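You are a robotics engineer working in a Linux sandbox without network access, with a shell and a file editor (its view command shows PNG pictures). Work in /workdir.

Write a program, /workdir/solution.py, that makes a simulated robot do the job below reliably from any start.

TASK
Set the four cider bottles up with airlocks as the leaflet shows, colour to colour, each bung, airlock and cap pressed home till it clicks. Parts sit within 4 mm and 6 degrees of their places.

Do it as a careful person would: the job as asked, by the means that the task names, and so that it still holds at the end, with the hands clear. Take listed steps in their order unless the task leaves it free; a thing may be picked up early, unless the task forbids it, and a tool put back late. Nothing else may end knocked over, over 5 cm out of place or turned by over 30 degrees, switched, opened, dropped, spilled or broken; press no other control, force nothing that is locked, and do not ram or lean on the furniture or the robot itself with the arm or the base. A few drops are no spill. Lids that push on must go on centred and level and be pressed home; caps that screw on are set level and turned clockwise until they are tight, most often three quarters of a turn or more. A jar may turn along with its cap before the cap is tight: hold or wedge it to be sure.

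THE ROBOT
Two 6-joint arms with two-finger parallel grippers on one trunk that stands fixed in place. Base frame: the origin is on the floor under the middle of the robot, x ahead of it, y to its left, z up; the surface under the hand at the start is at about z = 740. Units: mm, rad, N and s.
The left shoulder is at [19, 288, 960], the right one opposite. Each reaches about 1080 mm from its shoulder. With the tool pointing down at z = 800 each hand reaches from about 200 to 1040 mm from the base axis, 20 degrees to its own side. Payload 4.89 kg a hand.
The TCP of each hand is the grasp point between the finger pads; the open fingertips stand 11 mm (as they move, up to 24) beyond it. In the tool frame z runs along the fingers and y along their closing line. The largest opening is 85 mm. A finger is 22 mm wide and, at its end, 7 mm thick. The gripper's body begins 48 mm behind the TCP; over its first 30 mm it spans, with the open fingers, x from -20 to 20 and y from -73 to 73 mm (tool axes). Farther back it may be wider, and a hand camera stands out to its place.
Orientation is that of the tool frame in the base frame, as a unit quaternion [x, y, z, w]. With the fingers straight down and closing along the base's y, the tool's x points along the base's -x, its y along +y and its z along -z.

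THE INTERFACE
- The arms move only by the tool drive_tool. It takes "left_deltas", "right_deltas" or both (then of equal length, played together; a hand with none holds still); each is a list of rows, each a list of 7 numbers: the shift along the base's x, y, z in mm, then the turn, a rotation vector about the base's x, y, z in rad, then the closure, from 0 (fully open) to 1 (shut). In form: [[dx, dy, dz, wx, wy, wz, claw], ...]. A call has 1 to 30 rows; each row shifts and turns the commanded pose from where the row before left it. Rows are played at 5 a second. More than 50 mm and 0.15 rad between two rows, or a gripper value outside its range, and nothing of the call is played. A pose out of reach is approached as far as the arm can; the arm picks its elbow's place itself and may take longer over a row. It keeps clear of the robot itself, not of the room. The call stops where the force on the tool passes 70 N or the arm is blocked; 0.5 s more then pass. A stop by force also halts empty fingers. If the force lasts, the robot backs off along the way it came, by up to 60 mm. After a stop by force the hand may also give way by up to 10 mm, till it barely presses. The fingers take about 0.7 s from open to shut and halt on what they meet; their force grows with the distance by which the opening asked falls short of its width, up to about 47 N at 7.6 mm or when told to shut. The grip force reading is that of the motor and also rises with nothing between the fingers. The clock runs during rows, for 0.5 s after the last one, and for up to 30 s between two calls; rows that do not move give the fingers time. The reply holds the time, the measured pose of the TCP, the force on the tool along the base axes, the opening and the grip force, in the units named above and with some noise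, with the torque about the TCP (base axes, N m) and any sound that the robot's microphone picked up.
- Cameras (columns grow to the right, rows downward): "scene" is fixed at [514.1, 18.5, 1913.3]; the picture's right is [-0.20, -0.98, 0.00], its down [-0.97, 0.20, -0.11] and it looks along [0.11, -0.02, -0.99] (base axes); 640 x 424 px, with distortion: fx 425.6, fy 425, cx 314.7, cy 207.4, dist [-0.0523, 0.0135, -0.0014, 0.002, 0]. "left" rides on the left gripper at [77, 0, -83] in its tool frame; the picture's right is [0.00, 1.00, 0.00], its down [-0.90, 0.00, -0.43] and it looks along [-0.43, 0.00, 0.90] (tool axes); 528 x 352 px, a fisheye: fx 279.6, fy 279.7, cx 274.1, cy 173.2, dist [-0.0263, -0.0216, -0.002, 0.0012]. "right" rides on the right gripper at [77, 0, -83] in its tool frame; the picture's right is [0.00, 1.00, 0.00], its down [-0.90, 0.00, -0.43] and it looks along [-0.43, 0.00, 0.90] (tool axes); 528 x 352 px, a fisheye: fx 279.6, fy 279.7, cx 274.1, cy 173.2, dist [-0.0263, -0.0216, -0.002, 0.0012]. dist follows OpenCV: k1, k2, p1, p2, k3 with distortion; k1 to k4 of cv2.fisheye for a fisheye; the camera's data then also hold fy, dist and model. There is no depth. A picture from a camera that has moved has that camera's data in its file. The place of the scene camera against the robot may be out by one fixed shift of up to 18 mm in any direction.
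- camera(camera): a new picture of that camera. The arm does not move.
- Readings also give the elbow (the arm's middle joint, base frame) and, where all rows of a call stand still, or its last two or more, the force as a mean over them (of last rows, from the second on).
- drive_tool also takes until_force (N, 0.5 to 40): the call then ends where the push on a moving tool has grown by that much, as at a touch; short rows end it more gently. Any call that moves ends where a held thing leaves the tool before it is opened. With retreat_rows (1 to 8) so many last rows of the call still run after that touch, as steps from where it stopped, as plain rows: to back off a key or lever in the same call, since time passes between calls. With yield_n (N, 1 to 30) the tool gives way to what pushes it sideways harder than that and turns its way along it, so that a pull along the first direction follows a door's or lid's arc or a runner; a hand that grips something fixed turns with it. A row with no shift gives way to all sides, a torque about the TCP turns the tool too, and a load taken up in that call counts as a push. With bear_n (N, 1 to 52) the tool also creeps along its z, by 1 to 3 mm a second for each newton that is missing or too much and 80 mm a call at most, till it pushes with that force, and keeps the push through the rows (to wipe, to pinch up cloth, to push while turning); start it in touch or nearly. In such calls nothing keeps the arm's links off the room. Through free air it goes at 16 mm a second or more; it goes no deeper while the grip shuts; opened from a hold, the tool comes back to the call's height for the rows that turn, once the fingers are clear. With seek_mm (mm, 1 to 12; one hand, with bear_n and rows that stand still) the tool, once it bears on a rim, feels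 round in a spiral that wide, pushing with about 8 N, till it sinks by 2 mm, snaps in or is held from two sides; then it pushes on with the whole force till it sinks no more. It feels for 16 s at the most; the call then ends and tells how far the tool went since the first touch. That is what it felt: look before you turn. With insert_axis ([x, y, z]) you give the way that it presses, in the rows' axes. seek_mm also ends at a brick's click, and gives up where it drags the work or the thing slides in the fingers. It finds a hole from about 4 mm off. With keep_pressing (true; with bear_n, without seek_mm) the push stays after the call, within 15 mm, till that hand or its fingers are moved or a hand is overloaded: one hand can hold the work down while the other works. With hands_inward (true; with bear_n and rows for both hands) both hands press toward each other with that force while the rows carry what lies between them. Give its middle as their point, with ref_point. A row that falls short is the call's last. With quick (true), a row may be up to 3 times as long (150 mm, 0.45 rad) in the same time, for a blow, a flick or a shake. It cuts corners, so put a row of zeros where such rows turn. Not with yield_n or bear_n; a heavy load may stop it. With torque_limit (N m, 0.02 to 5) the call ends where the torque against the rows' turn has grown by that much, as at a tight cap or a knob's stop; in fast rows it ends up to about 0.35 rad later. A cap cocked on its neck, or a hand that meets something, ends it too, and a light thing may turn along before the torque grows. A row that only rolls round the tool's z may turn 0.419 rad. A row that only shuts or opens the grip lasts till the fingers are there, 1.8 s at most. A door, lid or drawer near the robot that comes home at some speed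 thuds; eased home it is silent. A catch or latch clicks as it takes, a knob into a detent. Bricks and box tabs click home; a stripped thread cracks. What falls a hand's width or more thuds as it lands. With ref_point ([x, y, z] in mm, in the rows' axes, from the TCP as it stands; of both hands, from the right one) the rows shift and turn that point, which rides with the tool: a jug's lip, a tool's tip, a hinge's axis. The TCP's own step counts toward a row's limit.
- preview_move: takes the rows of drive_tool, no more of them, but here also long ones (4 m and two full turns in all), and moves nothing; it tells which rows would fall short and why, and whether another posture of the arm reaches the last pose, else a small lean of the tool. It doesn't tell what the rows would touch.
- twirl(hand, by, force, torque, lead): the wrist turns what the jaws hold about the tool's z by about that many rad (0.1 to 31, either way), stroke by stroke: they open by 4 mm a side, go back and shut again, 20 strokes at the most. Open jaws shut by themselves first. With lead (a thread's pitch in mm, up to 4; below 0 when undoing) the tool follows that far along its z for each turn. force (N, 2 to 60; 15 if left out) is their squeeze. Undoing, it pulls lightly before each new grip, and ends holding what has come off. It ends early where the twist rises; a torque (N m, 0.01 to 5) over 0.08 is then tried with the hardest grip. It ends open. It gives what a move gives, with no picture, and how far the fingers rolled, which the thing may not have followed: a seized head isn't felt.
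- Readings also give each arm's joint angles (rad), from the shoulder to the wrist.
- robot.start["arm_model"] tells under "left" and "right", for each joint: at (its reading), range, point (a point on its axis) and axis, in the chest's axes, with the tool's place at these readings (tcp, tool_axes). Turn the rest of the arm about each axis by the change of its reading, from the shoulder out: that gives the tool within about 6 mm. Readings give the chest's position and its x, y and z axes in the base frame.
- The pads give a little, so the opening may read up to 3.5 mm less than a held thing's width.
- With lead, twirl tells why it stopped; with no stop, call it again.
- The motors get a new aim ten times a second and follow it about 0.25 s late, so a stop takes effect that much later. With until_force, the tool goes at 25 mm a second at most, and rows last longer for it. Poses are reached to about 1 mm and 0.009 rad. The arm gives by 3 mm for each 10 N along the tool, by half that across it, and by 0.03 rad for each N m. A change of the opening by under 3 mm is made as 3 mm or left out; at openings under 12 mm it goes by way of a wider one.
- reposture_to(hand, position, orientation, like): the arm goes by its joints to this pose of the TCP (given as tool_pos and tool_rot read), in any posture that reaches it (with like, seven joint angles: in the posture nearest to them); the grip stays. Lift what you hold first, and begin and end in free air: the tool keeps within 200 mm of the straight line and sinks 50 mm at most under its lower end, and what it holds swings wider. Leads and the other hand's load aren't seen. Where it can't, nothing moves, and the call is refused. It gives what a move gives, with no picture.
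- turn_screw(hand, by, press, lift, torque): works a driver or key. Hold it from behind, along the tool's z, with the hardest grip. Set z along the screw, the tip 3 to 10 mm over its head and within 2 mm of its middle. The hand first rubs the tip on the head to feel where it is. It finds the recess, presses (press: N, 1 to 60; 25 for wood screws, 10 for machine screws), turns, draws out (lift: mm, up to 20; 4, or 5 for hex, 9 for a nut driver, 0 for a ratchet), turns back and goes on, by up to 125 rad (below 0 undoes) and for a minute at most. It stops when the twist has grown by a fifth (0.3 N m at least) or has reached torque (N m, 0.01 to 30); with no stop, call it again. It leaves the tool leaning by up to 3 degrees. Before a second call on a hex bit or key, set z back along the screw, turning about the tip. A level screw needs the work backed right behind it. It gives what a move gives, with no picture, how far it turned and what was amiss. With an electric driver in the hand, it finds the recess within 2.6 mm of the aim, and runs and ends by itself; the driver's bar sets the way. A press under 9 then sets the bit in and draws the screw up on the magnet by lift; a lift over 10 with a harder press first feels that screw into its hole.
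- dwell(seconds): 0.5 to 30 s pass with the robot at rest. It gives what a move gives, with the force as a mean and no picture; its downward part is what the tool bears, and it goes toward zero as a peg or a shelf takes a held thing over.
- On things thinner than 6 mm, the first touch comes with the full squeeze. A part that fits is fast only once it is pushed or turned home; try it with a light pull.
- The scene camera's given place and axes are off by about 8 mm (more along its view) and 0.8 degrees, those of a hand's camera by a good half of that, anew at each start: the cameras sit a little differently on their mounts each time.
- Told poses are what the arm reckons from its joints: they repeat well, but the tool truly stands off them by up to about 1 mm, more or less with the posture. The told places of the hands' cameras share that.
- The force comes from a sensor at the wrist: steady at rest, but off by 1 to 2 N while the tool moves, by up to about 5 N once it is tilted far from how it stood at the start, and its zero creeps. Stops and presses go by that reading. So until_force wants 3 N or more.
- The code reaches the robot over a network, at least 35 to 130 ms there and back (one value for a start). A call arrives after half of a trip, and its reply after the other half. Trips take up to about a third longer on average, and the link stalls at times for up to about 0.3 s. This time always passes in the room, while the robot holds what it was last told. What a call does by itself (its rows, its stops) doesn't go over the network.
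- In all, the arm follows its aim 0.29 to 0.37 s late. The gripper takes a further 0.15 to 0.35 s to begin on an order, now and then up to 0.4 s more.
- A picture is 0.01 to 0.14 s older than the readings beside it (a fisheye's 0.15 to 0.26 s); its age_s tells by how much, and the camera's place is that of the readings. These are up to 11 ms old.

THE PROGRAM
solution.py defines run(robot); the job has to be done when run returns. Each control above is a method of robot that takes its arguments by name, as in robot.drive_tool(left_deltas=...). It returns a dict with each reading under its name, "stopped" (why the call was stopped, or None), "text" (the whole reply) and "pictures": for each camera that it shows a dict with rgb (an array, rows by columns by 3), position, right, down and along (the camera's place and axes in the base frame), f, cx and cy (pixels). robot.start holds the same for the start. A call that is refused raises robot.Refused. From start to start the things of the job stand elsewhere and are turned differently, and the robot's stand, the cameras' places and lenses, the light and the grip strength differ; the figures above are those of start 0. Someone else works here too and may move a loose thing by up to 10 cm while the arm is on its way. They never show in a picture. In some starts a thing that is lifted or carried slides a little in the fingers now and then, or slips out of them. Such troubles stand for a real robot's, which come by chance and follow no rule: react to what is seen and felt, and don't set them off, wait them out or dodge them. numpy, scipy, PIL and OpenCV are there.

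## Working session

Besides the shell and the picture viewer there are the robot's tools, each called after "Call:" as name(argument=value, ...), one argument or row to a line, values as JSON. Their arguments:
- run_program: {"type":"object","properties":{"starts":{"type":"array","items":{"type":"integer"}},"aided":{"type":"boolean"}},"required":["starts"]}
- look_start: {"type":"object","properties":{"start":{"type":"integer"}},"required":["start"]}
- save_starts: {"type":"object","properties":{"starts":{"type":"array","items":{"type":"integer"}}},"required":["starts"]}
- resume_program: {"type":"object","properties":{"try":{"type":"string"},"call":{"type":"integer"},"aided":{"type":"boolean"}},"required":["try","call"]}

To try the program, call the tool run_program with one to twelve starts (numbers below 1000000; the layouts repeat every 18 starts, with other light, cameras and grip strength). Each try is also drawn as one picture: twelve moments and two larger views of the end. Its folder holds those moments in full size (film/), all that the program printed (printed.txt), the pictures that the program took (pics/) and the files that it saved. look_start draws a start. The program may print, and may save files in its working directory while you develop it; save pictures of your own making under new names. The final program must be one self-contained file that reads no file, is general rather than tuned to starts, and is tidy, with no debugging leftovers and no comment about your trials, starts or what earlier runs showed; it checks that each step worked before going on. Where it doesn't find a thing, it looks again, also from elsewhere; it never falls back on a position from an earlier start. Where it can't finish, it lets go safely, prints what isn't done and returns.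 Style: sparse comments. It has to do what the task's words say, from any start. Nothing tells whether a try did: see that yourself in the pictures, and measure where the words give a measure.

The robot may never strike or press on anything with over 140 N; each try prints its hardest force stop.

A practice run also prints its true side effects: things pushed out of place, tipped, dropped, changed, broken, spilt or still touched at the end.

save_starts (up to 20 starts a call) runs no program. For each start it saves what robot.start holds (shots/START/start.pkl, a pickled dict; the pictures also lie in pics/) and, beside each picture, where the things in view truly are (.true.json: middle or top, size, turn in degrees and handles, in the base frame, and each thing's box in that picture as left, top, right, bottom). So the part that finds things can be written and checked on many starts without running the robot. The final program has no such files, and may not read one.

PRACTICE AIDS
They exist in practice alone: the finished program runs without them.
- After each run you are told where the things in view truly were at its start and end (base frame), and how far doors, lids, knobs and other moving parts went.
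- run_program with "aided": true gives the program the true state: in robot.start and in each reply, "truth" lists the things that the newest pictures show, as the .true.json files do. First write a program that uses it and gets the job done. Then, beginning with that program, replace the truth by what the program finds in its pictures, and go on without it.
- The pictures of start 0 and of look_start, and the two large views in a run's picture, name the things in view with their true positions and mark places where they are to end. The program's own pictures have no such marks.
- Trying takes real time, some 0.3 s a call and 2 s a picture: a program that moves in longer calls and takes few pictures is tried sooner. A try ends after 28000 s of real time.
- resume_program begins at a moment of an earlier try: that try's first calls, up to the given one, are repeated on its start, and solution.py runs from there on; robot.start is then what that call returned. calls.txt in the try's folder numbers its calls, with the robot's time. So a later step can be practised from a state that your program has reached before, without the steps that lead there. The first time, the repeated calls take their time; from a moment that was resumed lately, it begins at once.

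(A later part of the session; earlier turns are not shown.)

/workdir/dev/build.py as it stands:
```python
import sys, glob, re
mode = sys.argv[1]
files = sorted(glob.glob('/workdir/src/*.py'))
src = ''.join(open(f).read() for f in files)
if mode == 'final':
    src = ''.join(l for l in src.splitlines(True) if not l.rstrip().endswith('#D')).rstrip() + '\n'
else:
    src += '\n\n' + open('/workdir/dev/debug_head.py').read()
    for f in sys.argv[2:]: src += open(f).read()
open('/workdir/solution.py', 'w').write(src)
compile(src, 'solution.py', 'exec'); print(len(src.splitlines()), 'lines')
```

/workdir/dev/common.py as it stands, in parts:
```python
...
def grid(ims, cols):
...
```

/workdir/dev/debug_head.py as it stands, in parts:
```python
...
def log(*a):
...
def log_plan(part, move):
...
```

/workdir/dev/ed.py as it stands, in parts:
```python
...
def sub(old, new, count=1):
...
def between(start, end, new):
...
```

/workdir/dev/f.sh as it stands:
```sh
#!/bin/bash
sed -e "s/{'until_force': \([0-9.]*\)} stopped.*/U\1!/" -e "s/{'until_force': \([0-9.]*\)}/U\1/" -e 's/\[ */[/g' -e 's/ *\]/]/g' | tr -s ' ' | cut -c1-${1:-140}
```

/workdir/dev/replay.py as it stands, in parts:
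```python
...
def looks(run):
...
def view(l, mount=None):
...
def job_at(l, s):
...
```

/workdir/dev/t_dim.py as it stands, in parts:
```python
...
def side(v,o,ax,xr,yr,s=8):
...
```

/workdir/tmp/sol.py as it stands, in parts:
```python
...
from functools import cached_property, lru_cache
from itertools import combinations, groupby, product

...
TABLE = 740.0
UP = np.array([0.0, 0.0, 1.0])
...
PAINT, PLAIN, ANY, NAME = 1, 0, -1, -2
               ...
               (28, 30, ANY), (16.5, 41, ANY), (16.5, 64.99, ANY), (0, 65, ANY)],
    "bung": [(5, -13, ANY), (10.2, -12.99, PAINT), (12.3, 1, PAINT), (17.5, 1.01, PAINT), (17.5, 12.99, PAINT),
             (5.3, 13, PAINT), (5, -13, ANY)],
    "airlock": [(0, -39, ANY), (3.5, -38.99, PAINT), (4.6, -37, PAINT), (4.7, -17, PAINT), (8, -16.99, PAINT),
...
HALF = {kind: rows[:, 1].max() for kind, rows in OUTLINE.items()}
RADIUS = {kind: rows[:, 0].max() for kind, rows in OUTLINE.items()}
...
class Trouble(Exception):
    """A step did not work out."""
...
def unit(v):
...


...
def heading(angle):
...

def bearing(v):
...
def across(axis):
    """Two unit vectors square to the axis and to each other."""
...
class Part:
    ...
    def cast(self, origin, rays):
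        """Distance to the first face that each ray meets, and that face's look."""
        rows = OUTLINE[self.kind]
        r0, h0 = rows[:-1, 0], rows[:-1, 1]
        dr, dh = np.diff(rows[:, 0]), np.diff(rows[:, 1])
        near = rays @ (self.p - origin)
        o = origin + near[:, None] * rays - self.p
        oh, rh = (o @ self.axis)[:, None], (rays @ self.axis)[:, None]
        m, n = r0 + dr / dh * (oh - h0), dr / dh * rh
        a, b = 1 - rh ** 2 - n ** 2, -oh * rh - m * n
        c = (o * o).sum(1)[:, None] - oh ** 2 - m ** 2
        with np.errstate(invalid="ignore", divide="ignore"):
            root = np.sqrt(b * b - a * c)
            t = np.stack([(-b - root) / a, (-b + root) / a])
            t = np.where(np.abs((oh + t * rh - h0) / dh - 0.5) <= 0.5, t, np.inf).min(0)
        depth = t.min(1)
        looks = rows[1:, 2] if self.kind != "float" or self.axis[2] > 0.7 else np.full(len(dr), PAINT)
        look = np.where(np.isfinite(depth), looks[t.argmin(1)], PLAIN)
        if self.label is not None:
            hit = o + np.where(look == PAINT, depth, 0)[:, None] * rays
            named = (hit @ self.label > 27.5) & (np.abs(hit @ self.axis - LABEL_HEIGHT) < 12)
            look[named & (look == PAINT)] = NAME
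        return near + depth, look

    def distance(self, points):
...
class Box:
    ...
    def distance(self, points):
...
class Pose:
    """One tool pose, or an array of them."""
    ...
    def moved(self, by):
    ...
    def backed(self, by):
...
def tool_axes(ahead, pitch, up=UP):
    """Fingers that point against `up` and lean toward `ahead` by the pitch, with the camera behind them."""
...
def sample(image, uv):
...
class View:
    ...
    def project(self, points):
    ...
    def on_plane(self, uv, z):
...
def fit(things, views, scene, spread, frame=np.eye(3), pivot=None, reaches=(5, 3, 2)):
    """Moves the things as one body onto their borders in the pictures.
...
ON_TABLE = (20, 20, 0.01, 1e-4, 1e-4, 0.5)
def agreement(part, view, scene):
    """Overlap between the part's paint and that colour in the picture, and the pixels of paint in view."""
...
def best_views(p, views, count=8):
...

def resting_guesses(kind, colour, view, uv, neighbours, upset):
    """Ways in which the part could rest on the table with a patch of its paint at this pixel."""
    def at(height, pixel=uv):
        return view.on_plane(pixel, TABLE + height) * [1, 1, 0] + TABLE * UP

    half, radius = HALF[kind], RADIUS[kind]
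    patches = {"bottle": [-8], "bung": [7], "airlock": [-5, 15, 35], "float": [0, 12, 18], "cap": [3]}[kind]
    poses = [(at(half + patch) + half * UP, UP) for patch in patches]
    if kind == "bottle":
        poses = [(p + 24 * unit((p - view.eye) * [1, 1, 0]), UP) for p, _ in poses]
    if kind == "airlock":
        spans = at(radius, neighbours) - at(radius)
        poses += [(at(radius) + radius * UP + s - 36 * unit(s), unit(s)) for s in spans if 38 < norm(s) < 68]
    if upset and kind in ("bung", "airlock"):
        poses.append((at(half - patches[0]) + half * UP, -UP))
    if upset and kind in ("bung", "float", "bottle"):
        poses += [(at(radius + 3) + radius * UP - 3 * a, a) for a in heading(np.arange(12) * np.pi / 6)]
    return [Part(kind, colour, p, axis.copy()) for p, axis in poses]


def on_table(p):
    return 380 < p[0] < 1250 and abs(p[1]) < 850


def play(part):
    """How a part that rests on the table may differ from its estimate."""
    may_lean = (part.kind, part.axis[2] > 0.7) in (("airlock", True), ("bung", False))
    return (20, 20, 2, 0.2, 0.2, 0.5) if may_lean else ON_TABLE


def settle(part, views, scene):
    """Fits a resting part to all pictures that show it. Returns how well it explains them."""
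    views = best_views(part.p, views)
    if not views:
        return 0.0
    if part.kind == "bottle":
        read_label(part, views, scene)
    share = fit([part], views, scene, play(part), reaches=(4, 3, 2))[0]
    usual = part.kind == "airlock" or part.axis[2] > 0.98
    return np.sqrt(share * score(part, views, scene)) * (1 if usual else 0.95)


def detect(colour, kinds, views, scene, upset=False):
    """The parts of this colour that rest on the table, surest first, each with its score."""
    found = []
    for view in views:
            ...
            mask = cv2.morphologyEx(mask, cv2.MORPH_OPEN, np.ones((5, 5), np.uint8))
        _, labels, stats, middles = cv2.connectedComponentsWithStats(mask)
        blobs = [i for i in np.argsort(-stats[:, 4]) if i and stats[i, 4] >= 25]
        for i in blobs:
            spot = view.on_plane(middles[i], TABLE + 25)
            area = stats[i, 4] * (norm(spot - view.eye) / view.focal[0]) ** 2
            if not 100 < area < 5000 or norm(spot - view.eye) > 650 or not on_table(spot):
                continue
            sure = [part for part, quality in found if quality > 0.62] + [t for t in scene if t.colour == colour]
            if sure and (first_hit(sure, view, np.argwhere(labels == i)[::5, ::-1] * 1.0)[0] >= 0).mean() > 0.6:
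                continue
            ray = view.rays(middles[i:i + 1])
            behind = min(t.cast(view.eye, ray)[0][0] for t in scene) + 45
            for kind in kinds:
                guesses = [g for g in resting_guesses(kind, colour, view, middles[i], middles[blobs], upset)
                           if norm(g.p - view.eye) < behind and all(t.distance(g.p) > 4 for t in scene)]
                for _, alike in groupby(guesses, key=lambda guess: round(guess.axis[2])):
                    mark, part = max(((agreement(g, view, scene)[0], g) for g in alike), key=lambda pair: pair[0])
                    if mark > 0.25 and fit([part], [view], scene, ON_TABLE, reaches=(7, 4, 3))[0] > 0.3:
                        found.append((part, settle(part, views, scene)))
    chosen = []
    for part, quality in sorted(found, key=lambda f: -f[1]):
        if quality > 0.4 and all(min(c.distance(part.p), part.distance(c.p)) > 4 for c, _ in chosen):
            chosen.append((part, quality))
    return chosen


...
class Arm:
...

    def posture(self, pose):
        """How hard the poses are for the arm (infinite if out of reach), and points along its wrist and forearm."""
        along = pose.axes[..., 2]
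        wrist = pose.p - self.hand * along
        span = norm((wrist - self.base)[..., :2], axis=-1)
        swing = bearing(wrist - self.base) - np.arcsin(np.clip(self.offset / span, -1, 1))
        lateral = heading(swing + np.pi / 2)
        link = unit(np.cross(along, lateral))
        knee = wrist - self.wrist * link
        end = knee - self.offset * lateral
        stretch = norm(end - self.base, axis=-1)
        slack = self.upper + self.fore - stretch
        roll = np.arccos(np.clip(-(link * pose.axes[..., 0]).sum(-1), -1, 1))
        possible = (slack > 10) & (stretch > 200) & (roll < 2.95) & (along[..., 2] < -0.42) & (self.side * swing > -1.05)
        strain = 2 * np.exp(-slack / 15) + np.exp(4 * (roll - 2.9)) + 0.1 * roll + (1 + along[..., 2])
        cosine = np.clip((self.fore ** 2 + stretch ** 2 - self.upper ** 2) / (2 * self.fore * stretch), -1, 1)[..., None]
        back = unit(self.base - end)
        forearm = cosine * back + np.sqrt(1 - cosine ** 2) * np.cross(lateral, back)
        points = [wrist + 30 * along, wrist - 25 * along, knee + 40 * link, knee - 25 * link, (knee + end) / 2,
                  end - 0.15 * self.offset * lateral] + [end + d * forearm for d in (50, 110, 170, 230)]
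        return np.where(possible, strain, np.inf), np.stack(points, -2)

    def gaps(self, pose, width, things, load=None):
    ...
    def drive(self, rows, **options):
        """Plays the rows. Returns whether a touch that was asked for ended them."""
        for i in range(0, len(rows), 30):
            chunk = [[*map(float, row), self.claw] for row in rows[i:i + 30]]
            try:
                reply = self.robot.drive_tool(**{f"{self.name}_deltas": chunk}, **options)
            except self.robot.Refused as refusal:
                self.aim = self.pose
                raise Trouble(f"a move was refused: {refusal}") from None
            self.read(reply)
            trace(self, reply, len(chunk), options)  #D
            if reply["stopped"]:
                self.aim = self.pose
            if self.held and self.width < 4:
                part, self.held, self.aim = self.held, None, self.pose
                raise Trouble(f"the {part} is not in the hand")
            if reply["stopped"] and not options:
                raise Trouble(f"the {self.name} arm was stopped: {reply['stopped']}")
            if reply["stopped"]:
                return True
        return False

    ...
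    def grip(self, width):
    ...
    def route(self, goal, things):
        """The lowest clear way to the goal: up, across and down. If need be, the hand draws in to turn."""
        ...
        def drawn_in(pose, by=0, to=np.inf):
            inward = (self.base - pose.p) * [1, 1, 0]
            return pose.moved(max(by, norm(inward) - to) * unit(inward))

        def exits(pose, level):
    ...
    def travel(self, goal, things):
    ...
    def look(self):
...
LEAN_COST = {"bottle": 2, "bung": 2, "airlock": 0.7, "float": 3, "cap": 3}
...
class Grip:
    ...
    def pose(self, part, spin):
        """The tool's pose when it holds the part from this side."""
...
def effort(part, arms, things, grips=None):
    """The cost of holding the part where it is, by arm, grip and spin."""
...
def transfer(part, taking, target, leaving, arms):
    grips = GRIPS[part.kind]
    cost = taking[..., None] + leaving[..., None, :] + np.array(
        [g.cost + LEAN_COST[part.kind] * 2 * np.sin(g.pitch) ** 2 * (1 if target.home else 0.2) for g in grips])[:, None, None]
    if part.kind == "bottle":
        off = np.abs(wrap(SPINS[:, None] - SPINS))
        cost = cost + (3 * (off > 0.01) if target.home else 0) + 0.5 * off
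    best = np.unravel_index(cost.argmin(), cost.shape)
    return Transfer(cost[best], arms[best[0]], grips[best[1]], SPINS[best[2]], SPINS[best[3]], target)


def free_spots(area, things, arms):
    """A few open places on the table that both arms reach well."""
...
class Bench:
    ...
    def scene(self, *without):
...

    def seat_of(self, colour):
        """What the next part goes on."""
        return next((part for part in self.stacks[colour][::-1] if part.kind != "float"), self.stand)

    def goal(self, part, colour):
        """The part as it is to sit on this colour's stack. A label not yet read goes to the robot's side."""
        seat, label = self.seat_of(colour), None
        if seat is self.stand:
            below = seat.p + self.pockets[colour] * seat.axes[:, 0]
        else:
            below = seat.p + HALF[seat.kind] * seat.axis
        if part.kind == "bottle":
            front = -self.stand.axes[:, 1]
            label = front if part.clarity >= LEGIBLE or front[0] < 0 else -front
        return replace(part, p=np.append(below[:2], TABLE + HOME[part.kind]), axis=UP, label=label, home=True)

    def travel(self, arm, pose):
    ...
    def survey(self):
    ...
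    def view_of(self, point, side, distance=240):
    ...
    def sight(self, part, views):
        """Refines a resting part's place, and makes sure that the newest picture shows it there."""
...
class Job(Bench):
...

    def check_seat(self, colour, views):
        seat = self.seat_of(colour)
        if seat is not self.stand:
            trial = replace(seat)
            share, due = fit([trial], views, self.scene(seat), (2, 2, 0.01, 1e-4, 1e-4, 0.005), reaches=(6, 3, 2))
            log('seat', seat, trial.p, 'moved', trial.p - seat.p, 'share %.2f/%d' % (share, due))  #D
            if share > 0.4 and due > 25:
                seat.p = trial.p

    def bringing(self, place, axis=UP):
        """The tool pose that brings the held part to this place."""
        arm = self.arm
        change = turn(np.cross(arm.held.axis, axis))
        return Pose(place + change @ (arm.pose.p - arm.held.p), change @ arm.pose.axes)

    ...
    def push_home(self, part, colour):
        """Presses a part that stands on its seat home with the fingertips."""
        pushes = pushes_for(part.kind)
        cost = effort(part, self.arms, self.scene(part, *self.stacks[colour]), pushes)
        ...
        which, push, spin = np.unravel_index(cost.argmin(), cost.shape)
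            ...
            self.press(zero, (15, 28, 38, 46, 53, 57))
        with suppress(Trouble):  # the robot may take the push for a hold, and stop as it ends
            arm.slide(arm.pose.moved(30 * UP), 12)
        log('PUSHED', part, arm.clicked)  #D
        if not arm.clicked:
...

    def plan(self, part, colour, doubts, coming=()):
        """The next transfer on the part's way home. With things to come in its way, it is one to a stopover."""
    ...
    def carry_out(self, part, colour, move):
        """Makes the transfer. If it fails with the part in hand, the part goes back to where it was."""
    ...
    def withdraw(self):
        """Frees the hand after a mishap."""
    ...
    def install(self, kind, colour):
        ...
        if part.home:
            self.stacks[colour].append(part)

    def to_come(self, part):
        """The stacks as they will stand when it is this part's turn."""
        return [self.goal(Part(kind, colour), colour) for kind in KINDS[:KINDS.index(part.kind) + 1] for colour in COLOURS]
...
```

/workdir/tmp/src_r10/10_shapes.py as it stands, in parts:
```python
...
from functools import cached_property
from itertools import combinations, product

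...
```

View /workdir/tmp/a.png

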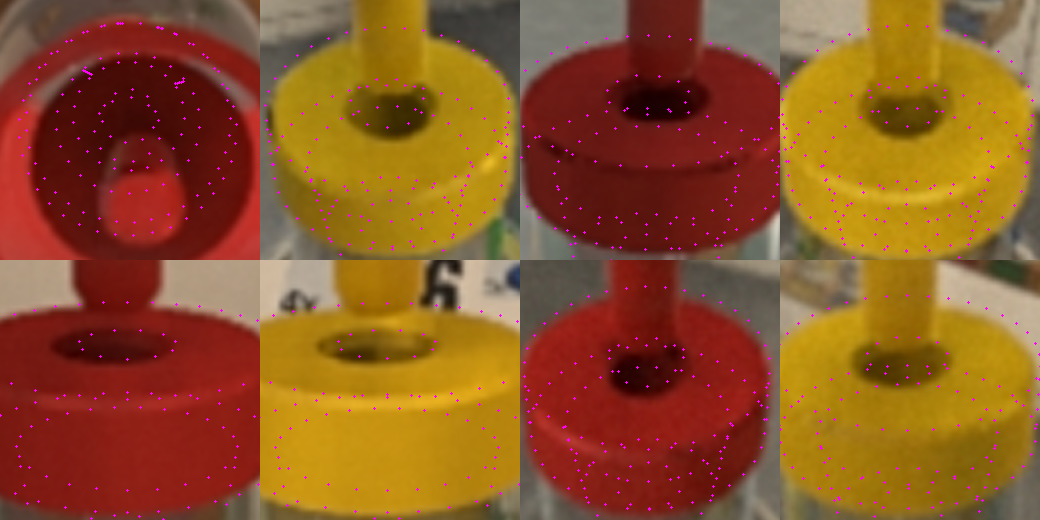

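```bash
cd /workdir/dev && python - <<'EOF'
from ed import *
sub('''(12.3, 1, PAINT), (17.5, 1.01, PAINT), (17.5, 12.99, PAINT),
             (5.3, 13, PAINT)''', '''(12.3, 0.2, PAINT), (17.5, 0.21, PAINT), (17.5, 12, PAINT),
             (16.4, 12.99, PAINT), (5.3, 13, PAINT)''')
between('    def check_seat', '    def bringing', '''    def check_seat(self, colour, views):
        """Measures where the stack stands, which has some play in its pocket."""
        stack = [part for part in self.stacks[colour] if part.kind != "float"]
        if stack:
            trials = [replace(part) for part in stack]
            share, due = fit(trials, views, self.scene(*stack), (2, 2, 0.01, 1e-4, 1e-4, 1e-4), reaches=(6, 3, 2))
            log('seat', stack[-1], trials[0].p, 'moved', trials[0].p - stack[0].p, 'share %.2f/%d' % (share, due))  #D
            if share > 0.3 and share * due > 12:
                move = trials[0].p - stack[0].p
                for part in self.stacks[colour]:
                    part.p = part.p + move

''')
between('    def seat_of', '''        if part.kind == "bottle":
            front''', '''    def goal(self, part, colour):
        """The part as it is to sit on this colour's stack. A label not yet read goes to the robot's side."""
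        stack, label = self.stacks[colour], None
        below = stack[0].p if stack else self.stand.p + self.pockets[colour] * self.stand.axes[:, 0]
''')
sub('''            with suppress(Trouble):
                self.sight(part, [self.arm.look()])
            return False''', '''            return False''')
sub('''            self.stacks[colour].append(part)
''', '''            self.stacks[colour].append(part)
            if kind in ("bung", "airlock"):
                self.check_seat(colour, [self.arm.look()])
''')
sub('''    cost = taking[..., None] + leaving[..., None, :] + np.array(
        [g.cost + LEAN_COST[part.kind] * 2 * np.sin(g.pitch) ** 2 * (1 if target.home else 0.2) for g in grips])[:, None, None]
''', '''    lean = np.sin([grip.pitch for grip in grips])
    awkward = (2 * LEAN_COST[part.kind] + (lean < 0)) * lean ** 2 * (1 if target.home else 0.2)
    cost = taking[..., None] + leaving[..., None, :] + (awkward + [grip.cost for grip in grips])[:, None, None]
''')
EOF
cat > ../tmp/t_r2.py <<'EOF'
import sys; sys.path.insert(0,'/workdir/dev')
from replay import *
sol.log_plan=lambda *a:None
L=looks('012_start19'); l=L[157]; j=job_at(l,19); a=j.arms[0]; a.pose=a.aim=Pose(l['p'],l['axes']); j.arms[1].pose=j.arms[1].rest
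part=j.parts[1]; m=j.plan(part,'green',[]); goal=m.grip.pose(part,m.take_spin).moved(30*UP).backed(45); things=j.scene()
print(np.degrees(m.grip.pitch),m.cost)
for P in (a.aim,goal):
    print(P.p,P.axes[:,2],P.axes[:,0],'up:', [('%.1f'%a.posture(P.moved(d*UP))[0], '%.0f'%min(a.gaps(P.moved(d*UP),85,things))) for d in range(0,240,40)])
try: a.route(goal,things); print('ok')
except Trouble: print('fail')
for laps in (0,1,-1):
    b,c=(Pose(np.array([610,330,1050.]),P.axes) for P in (a.aim,goal)); w=between(b,c,120,laps); print(laps,a.posture(w)[0].round(1), w.axes[:,2,2].max())
EOF
python ../tmp/t_r2.py
```

```text
-45.0 5.699974621666353
[1034.8  250.7  941.2] [ 0.47 -0.17 -0.86] [-0.81  0.29 -0.5 ] up: [('0.4', '80'), ('0.6', '100'), ('0.9', '100'), ('inf', '100'), ('inf', '100'), ('inf', '100')]
[1055.03  225.61  933.8 ] [ 0.69  0.14 -0.71] [0.69 0.14 0.71] up: [('1.8', '63'), ('1.9', '100'), ('2.0', '100'), ('2.3', '100'), ('inf', '100'), ('inf', '100')]
fail
0 [0.2 0.1 0.1 0.2 0.3 0.4 0.8 inf] -0.7071061260882743
1 [0.1 0.1 0.1 0.1 0.1 0.2 0.3 0.5 1.4 inf] -0.7071061260882741
-1 [0.2 0.2 0.2 0.3 0.4 0.9 inf 0.9 0.4 0.2 0.2 0.1 0.1 0.1 0.1 0.1 0.2 0.2 0.3 0.4 0.5 0.8 inf] -0.7071061260882743
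```

```bash
cd /workdir/dev && python - <<'EOF'
from ed import *
sub('''    def posture(self, pose):''', '''    def swing(self, pose):
        """The heading of the plane in which the arm bends."""
        wrist = pose.backed(self.hand).p - self.base
        return bearing(wrist) - np.arcsin(np.clip(self.offset / norm(wrist[..., :2], axis=-1), -1, 1))

    def posture(self, pose):''')
sub('''        along = pose.axes[..., 2]
        wrist = pose.p - self.hand * along
        span = norm((wrist - self.base)[..., :2], axis=-1)
        swing = bearing(wrist - self.base) - np.arcsin(np.clip(self.offset / span, -1, 1))
''', '''        along, wrist, swing = pose.axes[..., 2], pose.backed(self.hand).p, self.swing(pose)
''')
sub('''            inward = (self.base - pose.p) * [1, 1, 0]
            return pose.moved(max(by, norm(inward) - to) * unit(inward))
''', '''            outward = heading(self.swing(pose))
            return pose.moved(-max(by, (pose.p - self.base) @ outward - to) * outward)
''')
EOF
python ../tmp/t_r2.py | grep -x "ok\|fail"
cat > exp1.py <<'EOF'
def run(robot):
    job = Job(robot); job.survey()
    def move_to(part, stop):
        things = job.scene(part)
        m = transfer(part, effort(part, job.arms, things), stop, effort(stop, job.arms, things), job.arms)
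        log_plan(part, m)
        if not np.isfinite(m.cost): raise Trouble('no plan')
        job.carry_out(part, 'red', m)
    def shoot(part, name):
        for d, angles in ((330, (2.0, -2.0)), (200, (0.5, 2.0, 3.6, 5.2))):
            for a in angles: log('SHOT', name, d, job.view_of(part.p, heading(a), d).n, part.p, part.axis)
    job.sight0 = job.sight
    def lenient(part, views):
        with suppress(Trouble): job.sight0(part, views)
    job.sight = lenient
    fl = [p for p in job.parts if p.kind == 'float']; caps = [p for p in job.parts if p.kind == 'cap']
    for part, r, a in ((fl[0], 10.5, 0.5), (caps[0], 20.5, 3.0), (fl[1], 10.5, 2.5), (caps[2], 20.5, 3.3)):
        try:
            spot = free_spots(job.area, job.scene(part), job.arms)[0]
            if a < 1 or part is caps[0]: shoot(part, 'upright')
            move_to(part, replace(part, p=spot + r * UP, axis=heading(a))); shoot(part, 'lying')
            if part is not fl[1]:
                move_to(part, replace(part, p=spot + HALF[part.kind] * UP, axis=-UP)); shoot(part, 'inverted')
        except Trouble as t:
            print(part, t); job.withdraw()
    arm = job.arms[1]
    ax = tool_axes(unit(np.array([0.67, -0.55, 0])), np.radians(60))
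    job.travel(arm, Pose(np.array([776, 105, 1061.]), ax))
    print(robot.preview_move(right_deltas=[[-30, -22, 0, 0, 0, 0, 0]] * 4)['text'][:700])
EOF
cd .. && python dev/build.py dev dev/exp1.py
```

```text
ok
1533 lines
```

Call:
run_program(
  starts=[33,35],
)

```text
start 33: the program crashed; ended at 688 s after 426 calls; force stops 0; side effects: none; picture: runs/013_start33/film.png
truly, at the start (base frame, mm): bottle stand middle [755.0, 50.0, 758.0], turned -90.0 degrees; red label bottle middle [825.0, 466.0, 805.0], turned 143.0 degrees; white float middle [872.0, 146.0, 758.0], turned 146.0 degrees; green label bottle middle [686.0, 521.0, 805.0], turned 127.0 degrees; white float middle [560.0, -127.0, 758.0], turned -38.0 degrees; yellow label bottle middle [758.0, 304.0, 805.0], turned -77.0 degrees; white float middle [547.0, 227.0, 758.0], turned -112.0 degrees; blue label bottle middle [645.0, 301.0, 805.0], turned 52.0 degrees; white float middle [864.0, -22.0, 758.0], turned 172.0 degrees; red bung middle [616.0, 177.0, 753.0], turned -161.0 degrees; red airlock middle [555.0, -327.0, 757.0], turned 56.0 degrees; red dust cap middle [661.0, -21.0, 746.0], turned 41.0 degrees; green bung middle [524.0, 371.0, 753.0], turned 128.0 degrees; green airlock middle [653.0, -394.0, 757.0], turned -117.0 degrees; green dust cap middle [848.0, -71.0, 746.0], turned 86.0 degrees; yellow bung middle [595.0, 554.0, 753.0], turned 145.0 degrees
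truly, at the end (base frame, mm): bottle stand middle [755.0, 50.0, 758.0], turned -90.0 degrees; red label bottle middle [825.0, 466.0, 805.0], turned 143.0 degrees; white float middle [540.0, 120.0, 758.0], turned 104.0 degrees; green label bottle middle [686.0, 521.0, 805.0], turned 127.0 degrees; white float middle [560.0, -127.0, 758.0], turned -38.0 degrees; yellow label bottle middle [758.0, 304.0, 805.0], turned -77.0 degrees; white float middle [641.0, -39.0, 750.0], turned -127.0 degrees; blue label bottle middle [645.0, 301.0, 805.0], turned 52.0 degrees; white float middle [864.0, -22.0, 758.0], turned 172.0 degrees; red bung middle [616.0, 177.0, 753.0], turned -161.0 degrees; red airlock middle [555.0, -327.0, 757.0], turned 56.0 degrees; red dust cap middle [560.0, 0.0, 746.0], turned 22.0 degrees; green bung middle [524.0, 371.0, 753.0], turned 128.0 degrees; green airlock middle [653.0, -394.0, 757.0], turned -117.0 degrees; green dust cap middle [848.0, -71.0, 746.0], turned 86.0 degrees; yellow bung middle [595.0, 554.0, 753.0], turned 145.0 degrees
yellow cap no plan
Traceback (most recent call last):
  File "solution.py", line 1532, in run
    job.travel(arm, Pose(np.array([776, 105, 1061.]), ax))
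    ~~~~~~~~~~^^^^^^^^^^^^^^^^^^^^^^^^^^^^^^^^^^^^^^^^^^^^
  File "solution.py", line 1062, in travel
    arm.travel(pose, self.scene(arm.held) + idle)
    ~~~~~~~~~~^^^^^^^^^^^^^^^^^^^^^^^^^^^^^^^^^^^
  File "solution.py", line 863, in travel
    self.follow(leg)
    ~~~~~~~~~~~^^^^^
  File "solution.py", line 814, in follow
    raise Trouble(f"the {self.name} arm fell short")
<run_path>.Trouble: the right arm fell short

start 35: the program crashed; ended at 779 s after 473 calls; force stops 0; side effects: none; picture: runs/013_start35/film.png
truly, at the start (base frame, mm): bottle stand middle [705.0, 50.0, 758.0], turned -90.0 degrees; red label bottle middle [612.0, 459.0, 805.0], turned 134.0 degrees; white float middle [578.0, 151.0, 758.0], turned 89.0 degrees; green label bottle middle [496.0, 467.0, 805.0], turned 148.0 degrees; white float middle [479.0, -217.0, 758.0], turned 162.0 degrees; yellow label bottle middle [742.0, 337.0, 805.0], turned 154.0 degrees; white float middle [820.0, 82.0, 758.0], turned 22.0 degrees; blue label bottle middle [733.0, 492.0, 805.0], turned 118.0 degrees; white float middle [847.0, -114.0, 758.0], turned -111.0 degrees; red bung middle [547.0, 93.0, 753.0], turned -109.0 degrees; red airlock middle [628.0, -404.0, 757.0], turned -83.0 degrees; red dust cap middle [825.0, 4.0, 746.0], turned -123.0 degrees; green bung middle [561.0, 374.0, 753.0], turned 74.0 degrees; green airlock middle [808.0, -317.0, 757.0], turned -149.0 degrees; green dust cap middle [836.0, -205.0, 746.0], turned -16.0 degrees; yellow bung middle [636.0, 287.0, 753.0], turned -37.0 degrees
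truly, at the end (base frame, mm): bottle stand middle [705.0, 50.0, 758.0], turned -90.0 degrees; red label bottle middle [612.0, 459.0, 805.0], turned 134.0 degrees; white float middle [500.0, 200.0, 758.0], turned 45.0 degrees; green label bottle middle [496.0, 467.0, 805.0], turned 148.0 degrees; yellow label bottle middle [742.0, 337.0, 805.0], turned 154.0 degrees; white float middle [500.0, -141.0, 750.0], turned -126.0 degrees; blue label bottle middle [733.0, 492.0, 805.0], turned 118.0 degrees; white float middle [847.0, -114.0, 758.0], turned -111.0 degrees; red bung middle [547.0, 93.0, 753.0], turned -109.0 degrees; red airlock middle [628.0, -404.0, 757.0], turned -83.0 degrees; red dust cap middle [580.0, -1.0, 746.0], turned -52.0 degrees; green bung middle [561.0, 374.0, 753.0], turned 74.0 degrees; green airlock middle [808.0, -317.0, 757.0], turned -149.0 degrees; green dust cap middle [836.0, -205.0, 746.0], turned -16.0 degrees; yellow bung middle [636.0, 287.0, 753.0], turned -37.0 degrees; yellow airlock middle [537.0, -369.0, 757.0], turned 14.0 degrees
Traceback (most recent call last):
  File "solution.py", line 1532, in run
    job.travel(arm, Pose(np.array([776, 105, 1061.]), ax))
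    ~~~~~~~~~~^^^^^^^^^^^^^^^^^^^^^^^^^^^^^^^^^^^^^^^^^^^^
  File "solution.py", line 1062, in travel
    arm.travel(pose, self.scene(arm.held) + idle)
    ~~~~~~~~~~^^^^^^^^^^^^^^^^^^^^^^^^^^^^^^^^^^^
  File "solution.py", line 863, in travel
    self.follow(leg)
    ~~~~~~~~~~~^^^^^
  File "solution.py", line 814, in follow
    raise Trouble(f"the {self.name} arm fell short")
<run_path>.Trouble: the right arm fell short
```

```bash
cd /workdir && tail -qn 1 runs/013_start33/log.txt runs/013_start35/log.txt | dev/f.sh; grep -h "^PLAN" runs/013_start3[35]/log.txt | dev/f.sh; cd dev; cat > t_shots.py <<'EOF'
from replay import *
import re
def shots(run):
    L=looks(run); out=[]
    for l in open(f'/workdir/runs/{run}/log.txt'):
        if l.startswith('SHOT'):
            w=l.split(); p,ax=[np.array(x.split(),float) for x in re.findall(r'\[(.*?)\]',l)]
            out.append((w[1],L[int(w[3])],p,ax))
    return [out[i:i+6] for i in range(0,len(out),6)]
if __name__=='__main__':
    ims=[]
    for g in shots('013_start33')[:6]+shots('013_start35')[1:3]:
        for name,l,p,ax in g:
            v=view(l); c=v.project(p); r=v.focal[0]*38/norm(p-v.eye)
            M=np.array([[-65/r,0,85+c[0]*65/r],[0,-65/r,65+c[1]*65/r]])
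            ims.append(cv2.warpAffine(v.rgb[:,:,::-1],M,(170,130),flags=cv2.INTER_CUBIC))
    cv2.imwrite('/workdir/tmp/a.png',grid(ims,6))
EOF
python t_shots.py
```

```text
 .426 t688 r n22 [768.2 107.8 1055.5] e [-7.8 2.8 -5.5] 0.105 F [0.5 -0.7 0.] T [-0.03 0.08 0.08] w 85.1 
 .473 t778 r n19 [762.3 79.7 1062.2] e [-13.7 -25.3 1.2] 0.042 F [-3.2 1.1 -0.2] T [-0.12 -0.25 0.06] w 85.1 
PLAN white float [871. 146. 758.] left h16 w21 [45. 270. 0.] [540. 120. 750.] stop 3.7
PLAN white float [540. 121. 750.] left h-15 w21 [-150. 180. 200.] [540. 120. 758.] stop 3.3
PLAN red cap [661. -22. 746.] right h11 w41 [45. 0. 0.] [560. 0. 760.] stop 1.7
PLAN red cap [560. -0. 760.] right h-11 w41 [-135. 180. 150.] [560. 0. 746.] stop 1.4
PLAN white float [546. 228. 758.] left h16 w21 [-45. 310. 180.] [640. -40. 750.] stop 3.6
PLAN yellow cap [637. -149. 746.] right h11 w41 [-45. 280. 180.] [540. 220. 760.] stop 1.5
PLAN yellow cap [540. 219. 760.] left h-6 w41 [-180. 0. 0.] [540. 220. 746.] stop inf
PLAN white float [577. 152. 758.] left h16 w21 [45. 330. 0.] [500. 200. 750.] stop 3.3
PLAN white float [500. 200. 750.] left h-16 w21 [135. 0. 190.] [500. 200. 758.] stop 3.3
PLAN red cap [824. 4. 746.] right h11 w41 [-45. 290. 180.] [580. 0. 760.] stop 2.0
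PLAN red cap [581. 0. 760.] right h-11 w41 [-135. 180. 120.] [580. 0. 746.] stop 2.1
PLAN white float [819. 82. 758.] left h16 w21 [-45. 70. 180.] [500. -140. 750.] stop 3.5
PLAN yellow cap [554. -286. 746.] right h11 w41 [-45. 50. 180.] [580. 180. 760.] stop 2.3
PLAN yellow cap [580. 180. 760.] left h-11 w41 [-135. 180. 210.] [580. 180. 746.] stop 2.2
```

View /workdir/tmp/a.png

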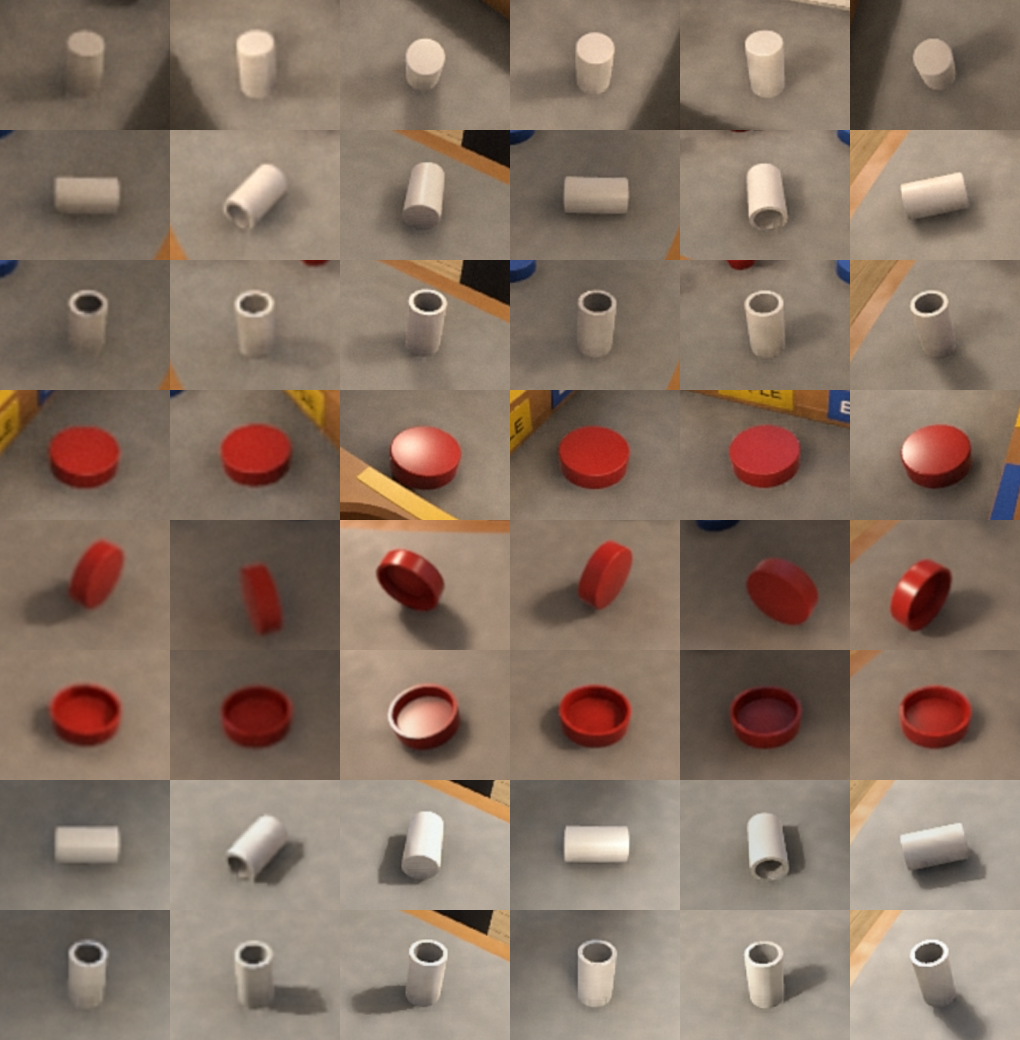

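```bash
cd /workdir/dev && python - <<'EOF'
from ed import *
sub('''        possible = (slack > 10) & (stretch > 200) & (roll < 2.95) & (along[..., 2] < -0.42) & (self.side * swing > -1.05)
''', '''        folded = -np.sign(self.offset) * (along * lateral).sum(-1) > 0.8
        possible = ((slack > 10) & (stretch > 200) & (roll < 2.95) & (along[..., 2] < -0.42)
                    & (self.side * swing > -1.05) & ~folded)
''')
between('def resting_guesses', 'def on_table', '''# Other ways to rest than upright: the upward part of the axis, and the height of the middle.
UPSETS = {"bottle": [(0, 33.2)], "bung": [(-1, 13), (0.44, 15.6), (0, 17.5)], "airlock": [(-1, 39)],
          "float": [(-1, 18), (0, 10.5)], "cap": [(0, 20.5)]}
PATCHES = {"bottle": [-8], "bung": [4, 7], "airlock": [-5, 15, 35], "float": [0, 12, 18], "cap": [3]}


def resting_guesses(kind, colour, view, uv, neighbours, upset):
    """For each way to rest on the table, parts that would show a patch of their paint at this pixel."""
    def guess(axis, height, patch):
        p = view.on_plane(uv, TABLE + height + patch * axis[2]) - patch * axis
        if kind == "bottle":
            p = p + 24 * axis[2] * unit((p - view.eye) * [1, 1, 0])
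        return Part(kind, colour, p, axis)

    ways = []
    for rise, height in [(1, HALF[kind])] + (UPSETS[kind] if upset else []):
        if abs(rise) == 1:
            ways.append([guess(rise * UP, height, patch) for patch in PATCHES[kind]])
        else:
            axes = rise * UP + np.sqrt(1 - rise ** 2) * heading(np.arange(16) * np.pi / 8)
            ways.append([guess(axis, height, PATCHES[kind][0]) for axis in axes])
    if kind == "airlock":
        spans = view.on_plane(neighbours, TABLE + RADIUS[kind]) - view.on_plane(uv, TABLE + RADIUS[kind])
        ways.append([guess(unit(span), RADIUS[kind], 36 - norm(span)) for span in spans if 38 < norm(span) < 68])
    return ways


''')
between('def play(part)', 'def settle', '''def play(part):
    """How a part that rests on the table may differ from its estimate."""
    may_lean = part.axis[2] > 0.7 if part.kind == "airlock" else part.kind == "bung" and abs(part.axis[2]) < 0.7
    return (20, 20, 2, 0.2, 0.2, 0.5) if may_lean and part.p[2] < TABLE + 60 else ON_TABLE


def hollowness(part, normal, views):
    """How much darker the end that faces this way is inside than on its rim."""
    u, v = across(normal)
    t = np.arange(24)[:, None] * np.pi / 12
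    middle = part.p + HALF[part.kind] * normal
    rings = middle + (RADIUS[part.kind] - np.array([1, 1.7, 2.4, 4.5, 6]))[:, None, None] * (np.cos(t) * u + np.sin(t) * v)
    marks = []
    for view in best_views(middle, [view for view in views if unit(view.eye - middle) @ normal > 0.4], 3):
        _, saturation, value = np.moveaxis(sample(view.hsv, view.project(rings)), -1, 0)
        level = value * (1 if part.colour == "white" else saturation) + 1e-3
        marks.append(np.percentile(1 - level[3:].min(0) / level[:3].max(0), 50 if part.kind == "float" else 75))
    return np.median(marks) if marks else 0.12


''')
sub('''                guesses = [g for g in resting_guesses(kind, colour, view, middles[i], middles[blobs], upset)
                           if norm(g.p - view.eye) < behind and all(t.distance(g.p) > 4 for t in scene)]
                for _, alike in groupby(guesses, key=lambda guess: round(guess.axis[2])):
                    mark, part = max(((agreement(g, view, scene)[0], g) for g in alike), key=lambda pair: pair[0])
''', '''                for guesses in resting_guesses(kind, colour, view, middles[i], middles[blobs], upset):
                    marked = [(agreement(g, view, scene)[0], g) for g in guesses
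                              if norm(g.p - view.eye) < behind and all(t.distance(g.p) > 4 for t in scene)]
                    mark, part = max(marked, key=lambda pair: pair[0], default=(0, None))
''')
sub('import combinations, groupby, product', 'import combinations, product')
sub('''if quality > 0.62]''', '''if quality > 0.62 and not upset]''')
EOF
cat > t_upset.py <<'EOF'
from t_shots import *
for run in ('013_start33','013_start35'):
    for g in shots(run):
        name,l,p,ax=g[0]; j=job_at(l,int(run[-2:])); part=min(j.parts,key=lambda q:norm(q.p-p)); scene=j.scene(part); vs=[view(x[1]) for x in g]
        line=f'{name[:3]} {part.kind[:3]}'
        for V in (vs[:2],vs):
            f=[(q,s) for q,s in detect(part.colour,[part.kind],V,scene,True)]
            near=[(q,s) for q,s in f if norm(q.p-p)<25]; false=['%.2f'%s for q,s in f if norm(q.p-p)>=25]
            if near:
                q,s=near[0]; a=q.axis*np.sign(q.axis@ax)
                line+=' | q%.2f d%.1f dot%.2f closed %.2f open %.2f'%(s,norm(q.p-p),a@ax,hollowness(q,a,V),hollowness(q,-a,V))
            else: line+=' | none'
            if false: line+=' false'+','.join(false)
        print(line)
L=looks('012_start22'); j=job_at(L[348],22)
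for V in ((348,352),(368,372),(348,352,368,372,361,378)): print([(q.p,q.axis,round(s,2)) for q,s in detect('blue',['bung'],[view(L[n]) for n in V],j.scene(),True)])
EOF
python t_upset.py
```

```text
upr flo | q0.90 d0.5 dot1.00 closed -0.00 open 0.12 false0.41 | q0.92 d0.5 dot1.00 closed 0.01 open 0.12 false0.41
lyi flo | q0.54 d0.6 dot1.00 closed 0.12 open 0.28 | q0.59 d0.4 dot1.00 closed 0.08 open 0.34
inv flo | none | none false0.44
upr cap | q0.94 d1.0 dot1.00 closed -0.08 open 0.12 | q0.86 d0.9 dot1.00 closed -0.00 open 0.12
lyi cap | q0.85 d11.4 dot1.00 closed 0.12 open 0.12 | q0.85 d11.0 dot1.00 closed 0.01 open 0.17
inv cap | q0.76 d0.8 dot1.00 closed 0.12 open -0.00 | q0.71 d0.6 dot1.00 closed 0.12 open 0.26
lyi flo | q0.68 d0.9 dot1.00 closed 0.00 open 0.12 | q0.64 d1.1 dot1.00 closed 0.04 open 0.52 false0.41
lyi cap | q0.84 d1.4 dot1.00 closed 0.12 open 0.12 | q0.84 d1.2 dot1.00 closed 0.00 open 0.28
upr flo | q0.91 d1.0 dot1.00 closed -0.02 open 0.12 false0.52,0.50,0.50,0.43 | q0.90 d0.5 dot1.00 closed -0.00 open 0.12 false0.46,0.44
lyi flo | q0.59 d1.5 dot1.00 closed 0.12 open 0.47 | q0.56 d1.0 dot1.00 closed 0.05 open 0.51 false0.46,0.46
inv flo | q0.40 d1.0 dot1.00 closed 0.12 open 0.72 | none false0.52
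upr cap | q0.95 d0.6 dot1.00 closed -0.04 open 0.12 | q0.92 d0.7 dot1.00 closed -0.02 open 0.12
lyi cap | q0.87 d6.8 dot1.00 closed 0.12 open 0.12 | q0.86 d6.3 dot1.00 closed -0.00 open 0.21
inv cap | q0.83 d1.2 dot1.00 closed 0.12 open 0.04 | q0.70 d0.9 dot1.00 closed 0.12 open 0.28
lyi flo | q0.65 d1.3 dot1.00 closed -0.02 open 0.12 | q0.58 d1.2 dot1.00 closed 0.00 open 0.50
lyi cap | q0.86 d3.1 dot1.00 closed 0.12 open 0.12 | q0.84 d3.1 dot1.00 closed -0.01 open 0.28
inv cap | q0.82 d0.5 dot1.00 closed 0.12 open -0.03 | q0.73 d0.3 dot1.00 closed 0.12 open 0.12
[(array([666.85, 287.72, 754.08]), array([ 0.4 , -0.79,  0.46]), np.float64(0.85))]
[(array([667.14, 287.29, 753.99]), array([ 0.41, -0.79,  0.46]), np.float64(0.84))]
[(array([667.31, 287.5 , 754.37]), array([ 0.4 , -0.79,  0.47]), np.float64(0.83))]
```

```bash
cd /workdir/dev && python - <<'EOF'
from ed import *
sub('(0.44, 15.6)', '(0.46, 14.1)')
between('    rings = middle + (RADIUS', 'def settle', '''    radii = RADIUS[part.kind] - np.arange(1, 8.6, 0.75)
    rings = middle + radii[:, None, None] * (np.cos(t) * u + np.sin(t) * v)
    marks = []
    for view in best_views(middle, [view for view in views if unit(view.eye - middle) @ normal > 0.4], 3):
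        _, saturation, value = np.moveaxis(sample(view.hsv, view.project(rings)), -1, 0)
        level = value * (1 if part.colour == "white" else saturation) + 1e-3
        marks.append(np.percentile((1 - level[4:] / level[:-4]).max(0), 60))
    return np.median(marks) if marks else 0.15


''')
sub('''        looks = rows[1:, 2] if self.kind != "float" or self.axis[2] > 0.7 else np.full(len(dr), PAINT)
        look = np.where(np.isfinite(depth), looks[t.argmin(1)], PLAIN)
''', '''        look = np.where(np.isfinite(depth), rows[1:, 2][t.argmin(1)], PLAIN)
        hit = o + np.where(np.isfinite(depth), depth, 0)[:, None] * rays
        if self.kind == "float" and self.axis[2] < 0.7:  # only its lit upper side stands out
            lit = (hit[:, 2] > -1) & (np.abs(hit @ self.axis) < 17.9)
            look = np.where(look == PLAIN, PLAIN, np.where(lit, PAINT, ANY))
''')
sub('''            hit = o + np.where(look == PAINT, depth, 0)[:, None] * rays
''', '')
sub('"float": [(-1, 18), (0, 10.5)]', '"float": [(0, 10.5)]')
EOF
python t_upset.py | head -17 | cut -c1-140
```

```text
upr flo | q0.90 d0.5 dot1.00 closed 0.01 open 0.15 false0.46 | q0.92 d0.5 dot1.00 closed 0.01 open 0.15 false0.46
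lyi flo | q0.77 d0.7 dot1.00 closed 0.15 open 0.29 | q0.81 d0.6 dot1.00 closed 0.11 open 0.37
inv flo | none | none
upr cap | q0.94 d1.0 dot1.00 closed -0.00 open 0.15 | q0.86 d0.9 dot1.00 closed 0.01 open 0.15
lyi cap | q0.85 d11.4 dot1.00 closed 0.15 open 0.15 | q0.85 d11.0 dot1.00 closed 0.00 open 0.12
inv cap | q0.76 d0.8 dot1.00 closed 0.15 open 0.02 | q0.71 d0.6 dot1.00 closed 0.15 open 0.19
lyi flo | q0.78 d1.1 dot1.00 closed 0.09 open 0.15 | q0.81 d1.1 dot1.00 closed 0.08 open 0.54
lyi cap | q0.84 d1.4 dot1.00 closed 0.15 open 0.15 | q0.84 d1.2 dot1.00 closed -0.00 open 0.15
upr flo | q0.91 d1.0 dot1.00 closed 0.00 open 0.15 | q0.90 d0.5 dot1.00 closed 0.01 open 0.15
lyi flo | q0.73 d1.3 dot1.00 closed 0.15 open 0.45 | q0.72 d1.1 dot1.00 closed 0.07 open 0.52
inv flo | none | none
upr cap | q0.95 d0.6 dot1.00 closed -0.00 open 0.15 | q0.92 d0.7 dot1.00 closed 0.01 open 0.15
lyi cap | q0.87 d6.8 dot1.00 closed 0.15 open 0.15 | q0.86 d6.3 dot1.00 closed 0.01 open 0.12
inv cap | q0.83 d1.2 dot1.00 closed 0.15 open 0.03 | q0.70 d0.9 dot1.00 closed 0.15 open 0.18
lyi flo | q0.80 d1.3 dot1.00 closed 0.02 open 0.15 | q0.77 d1.3 dot1.00 closed 0.03 open 0.53
lyi cap | q0.86 d3.1 dot1.00 closed 0.15 open 0.15 | q0.84 d3.1 dot1.00 closed 0.01 open 0.15
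inv cap | q0.82 d0.5 dot1.00 closed 0.15 open 0.02 | q0.73 d0.3 dot1.00 closed 0.15 open 0.11
```

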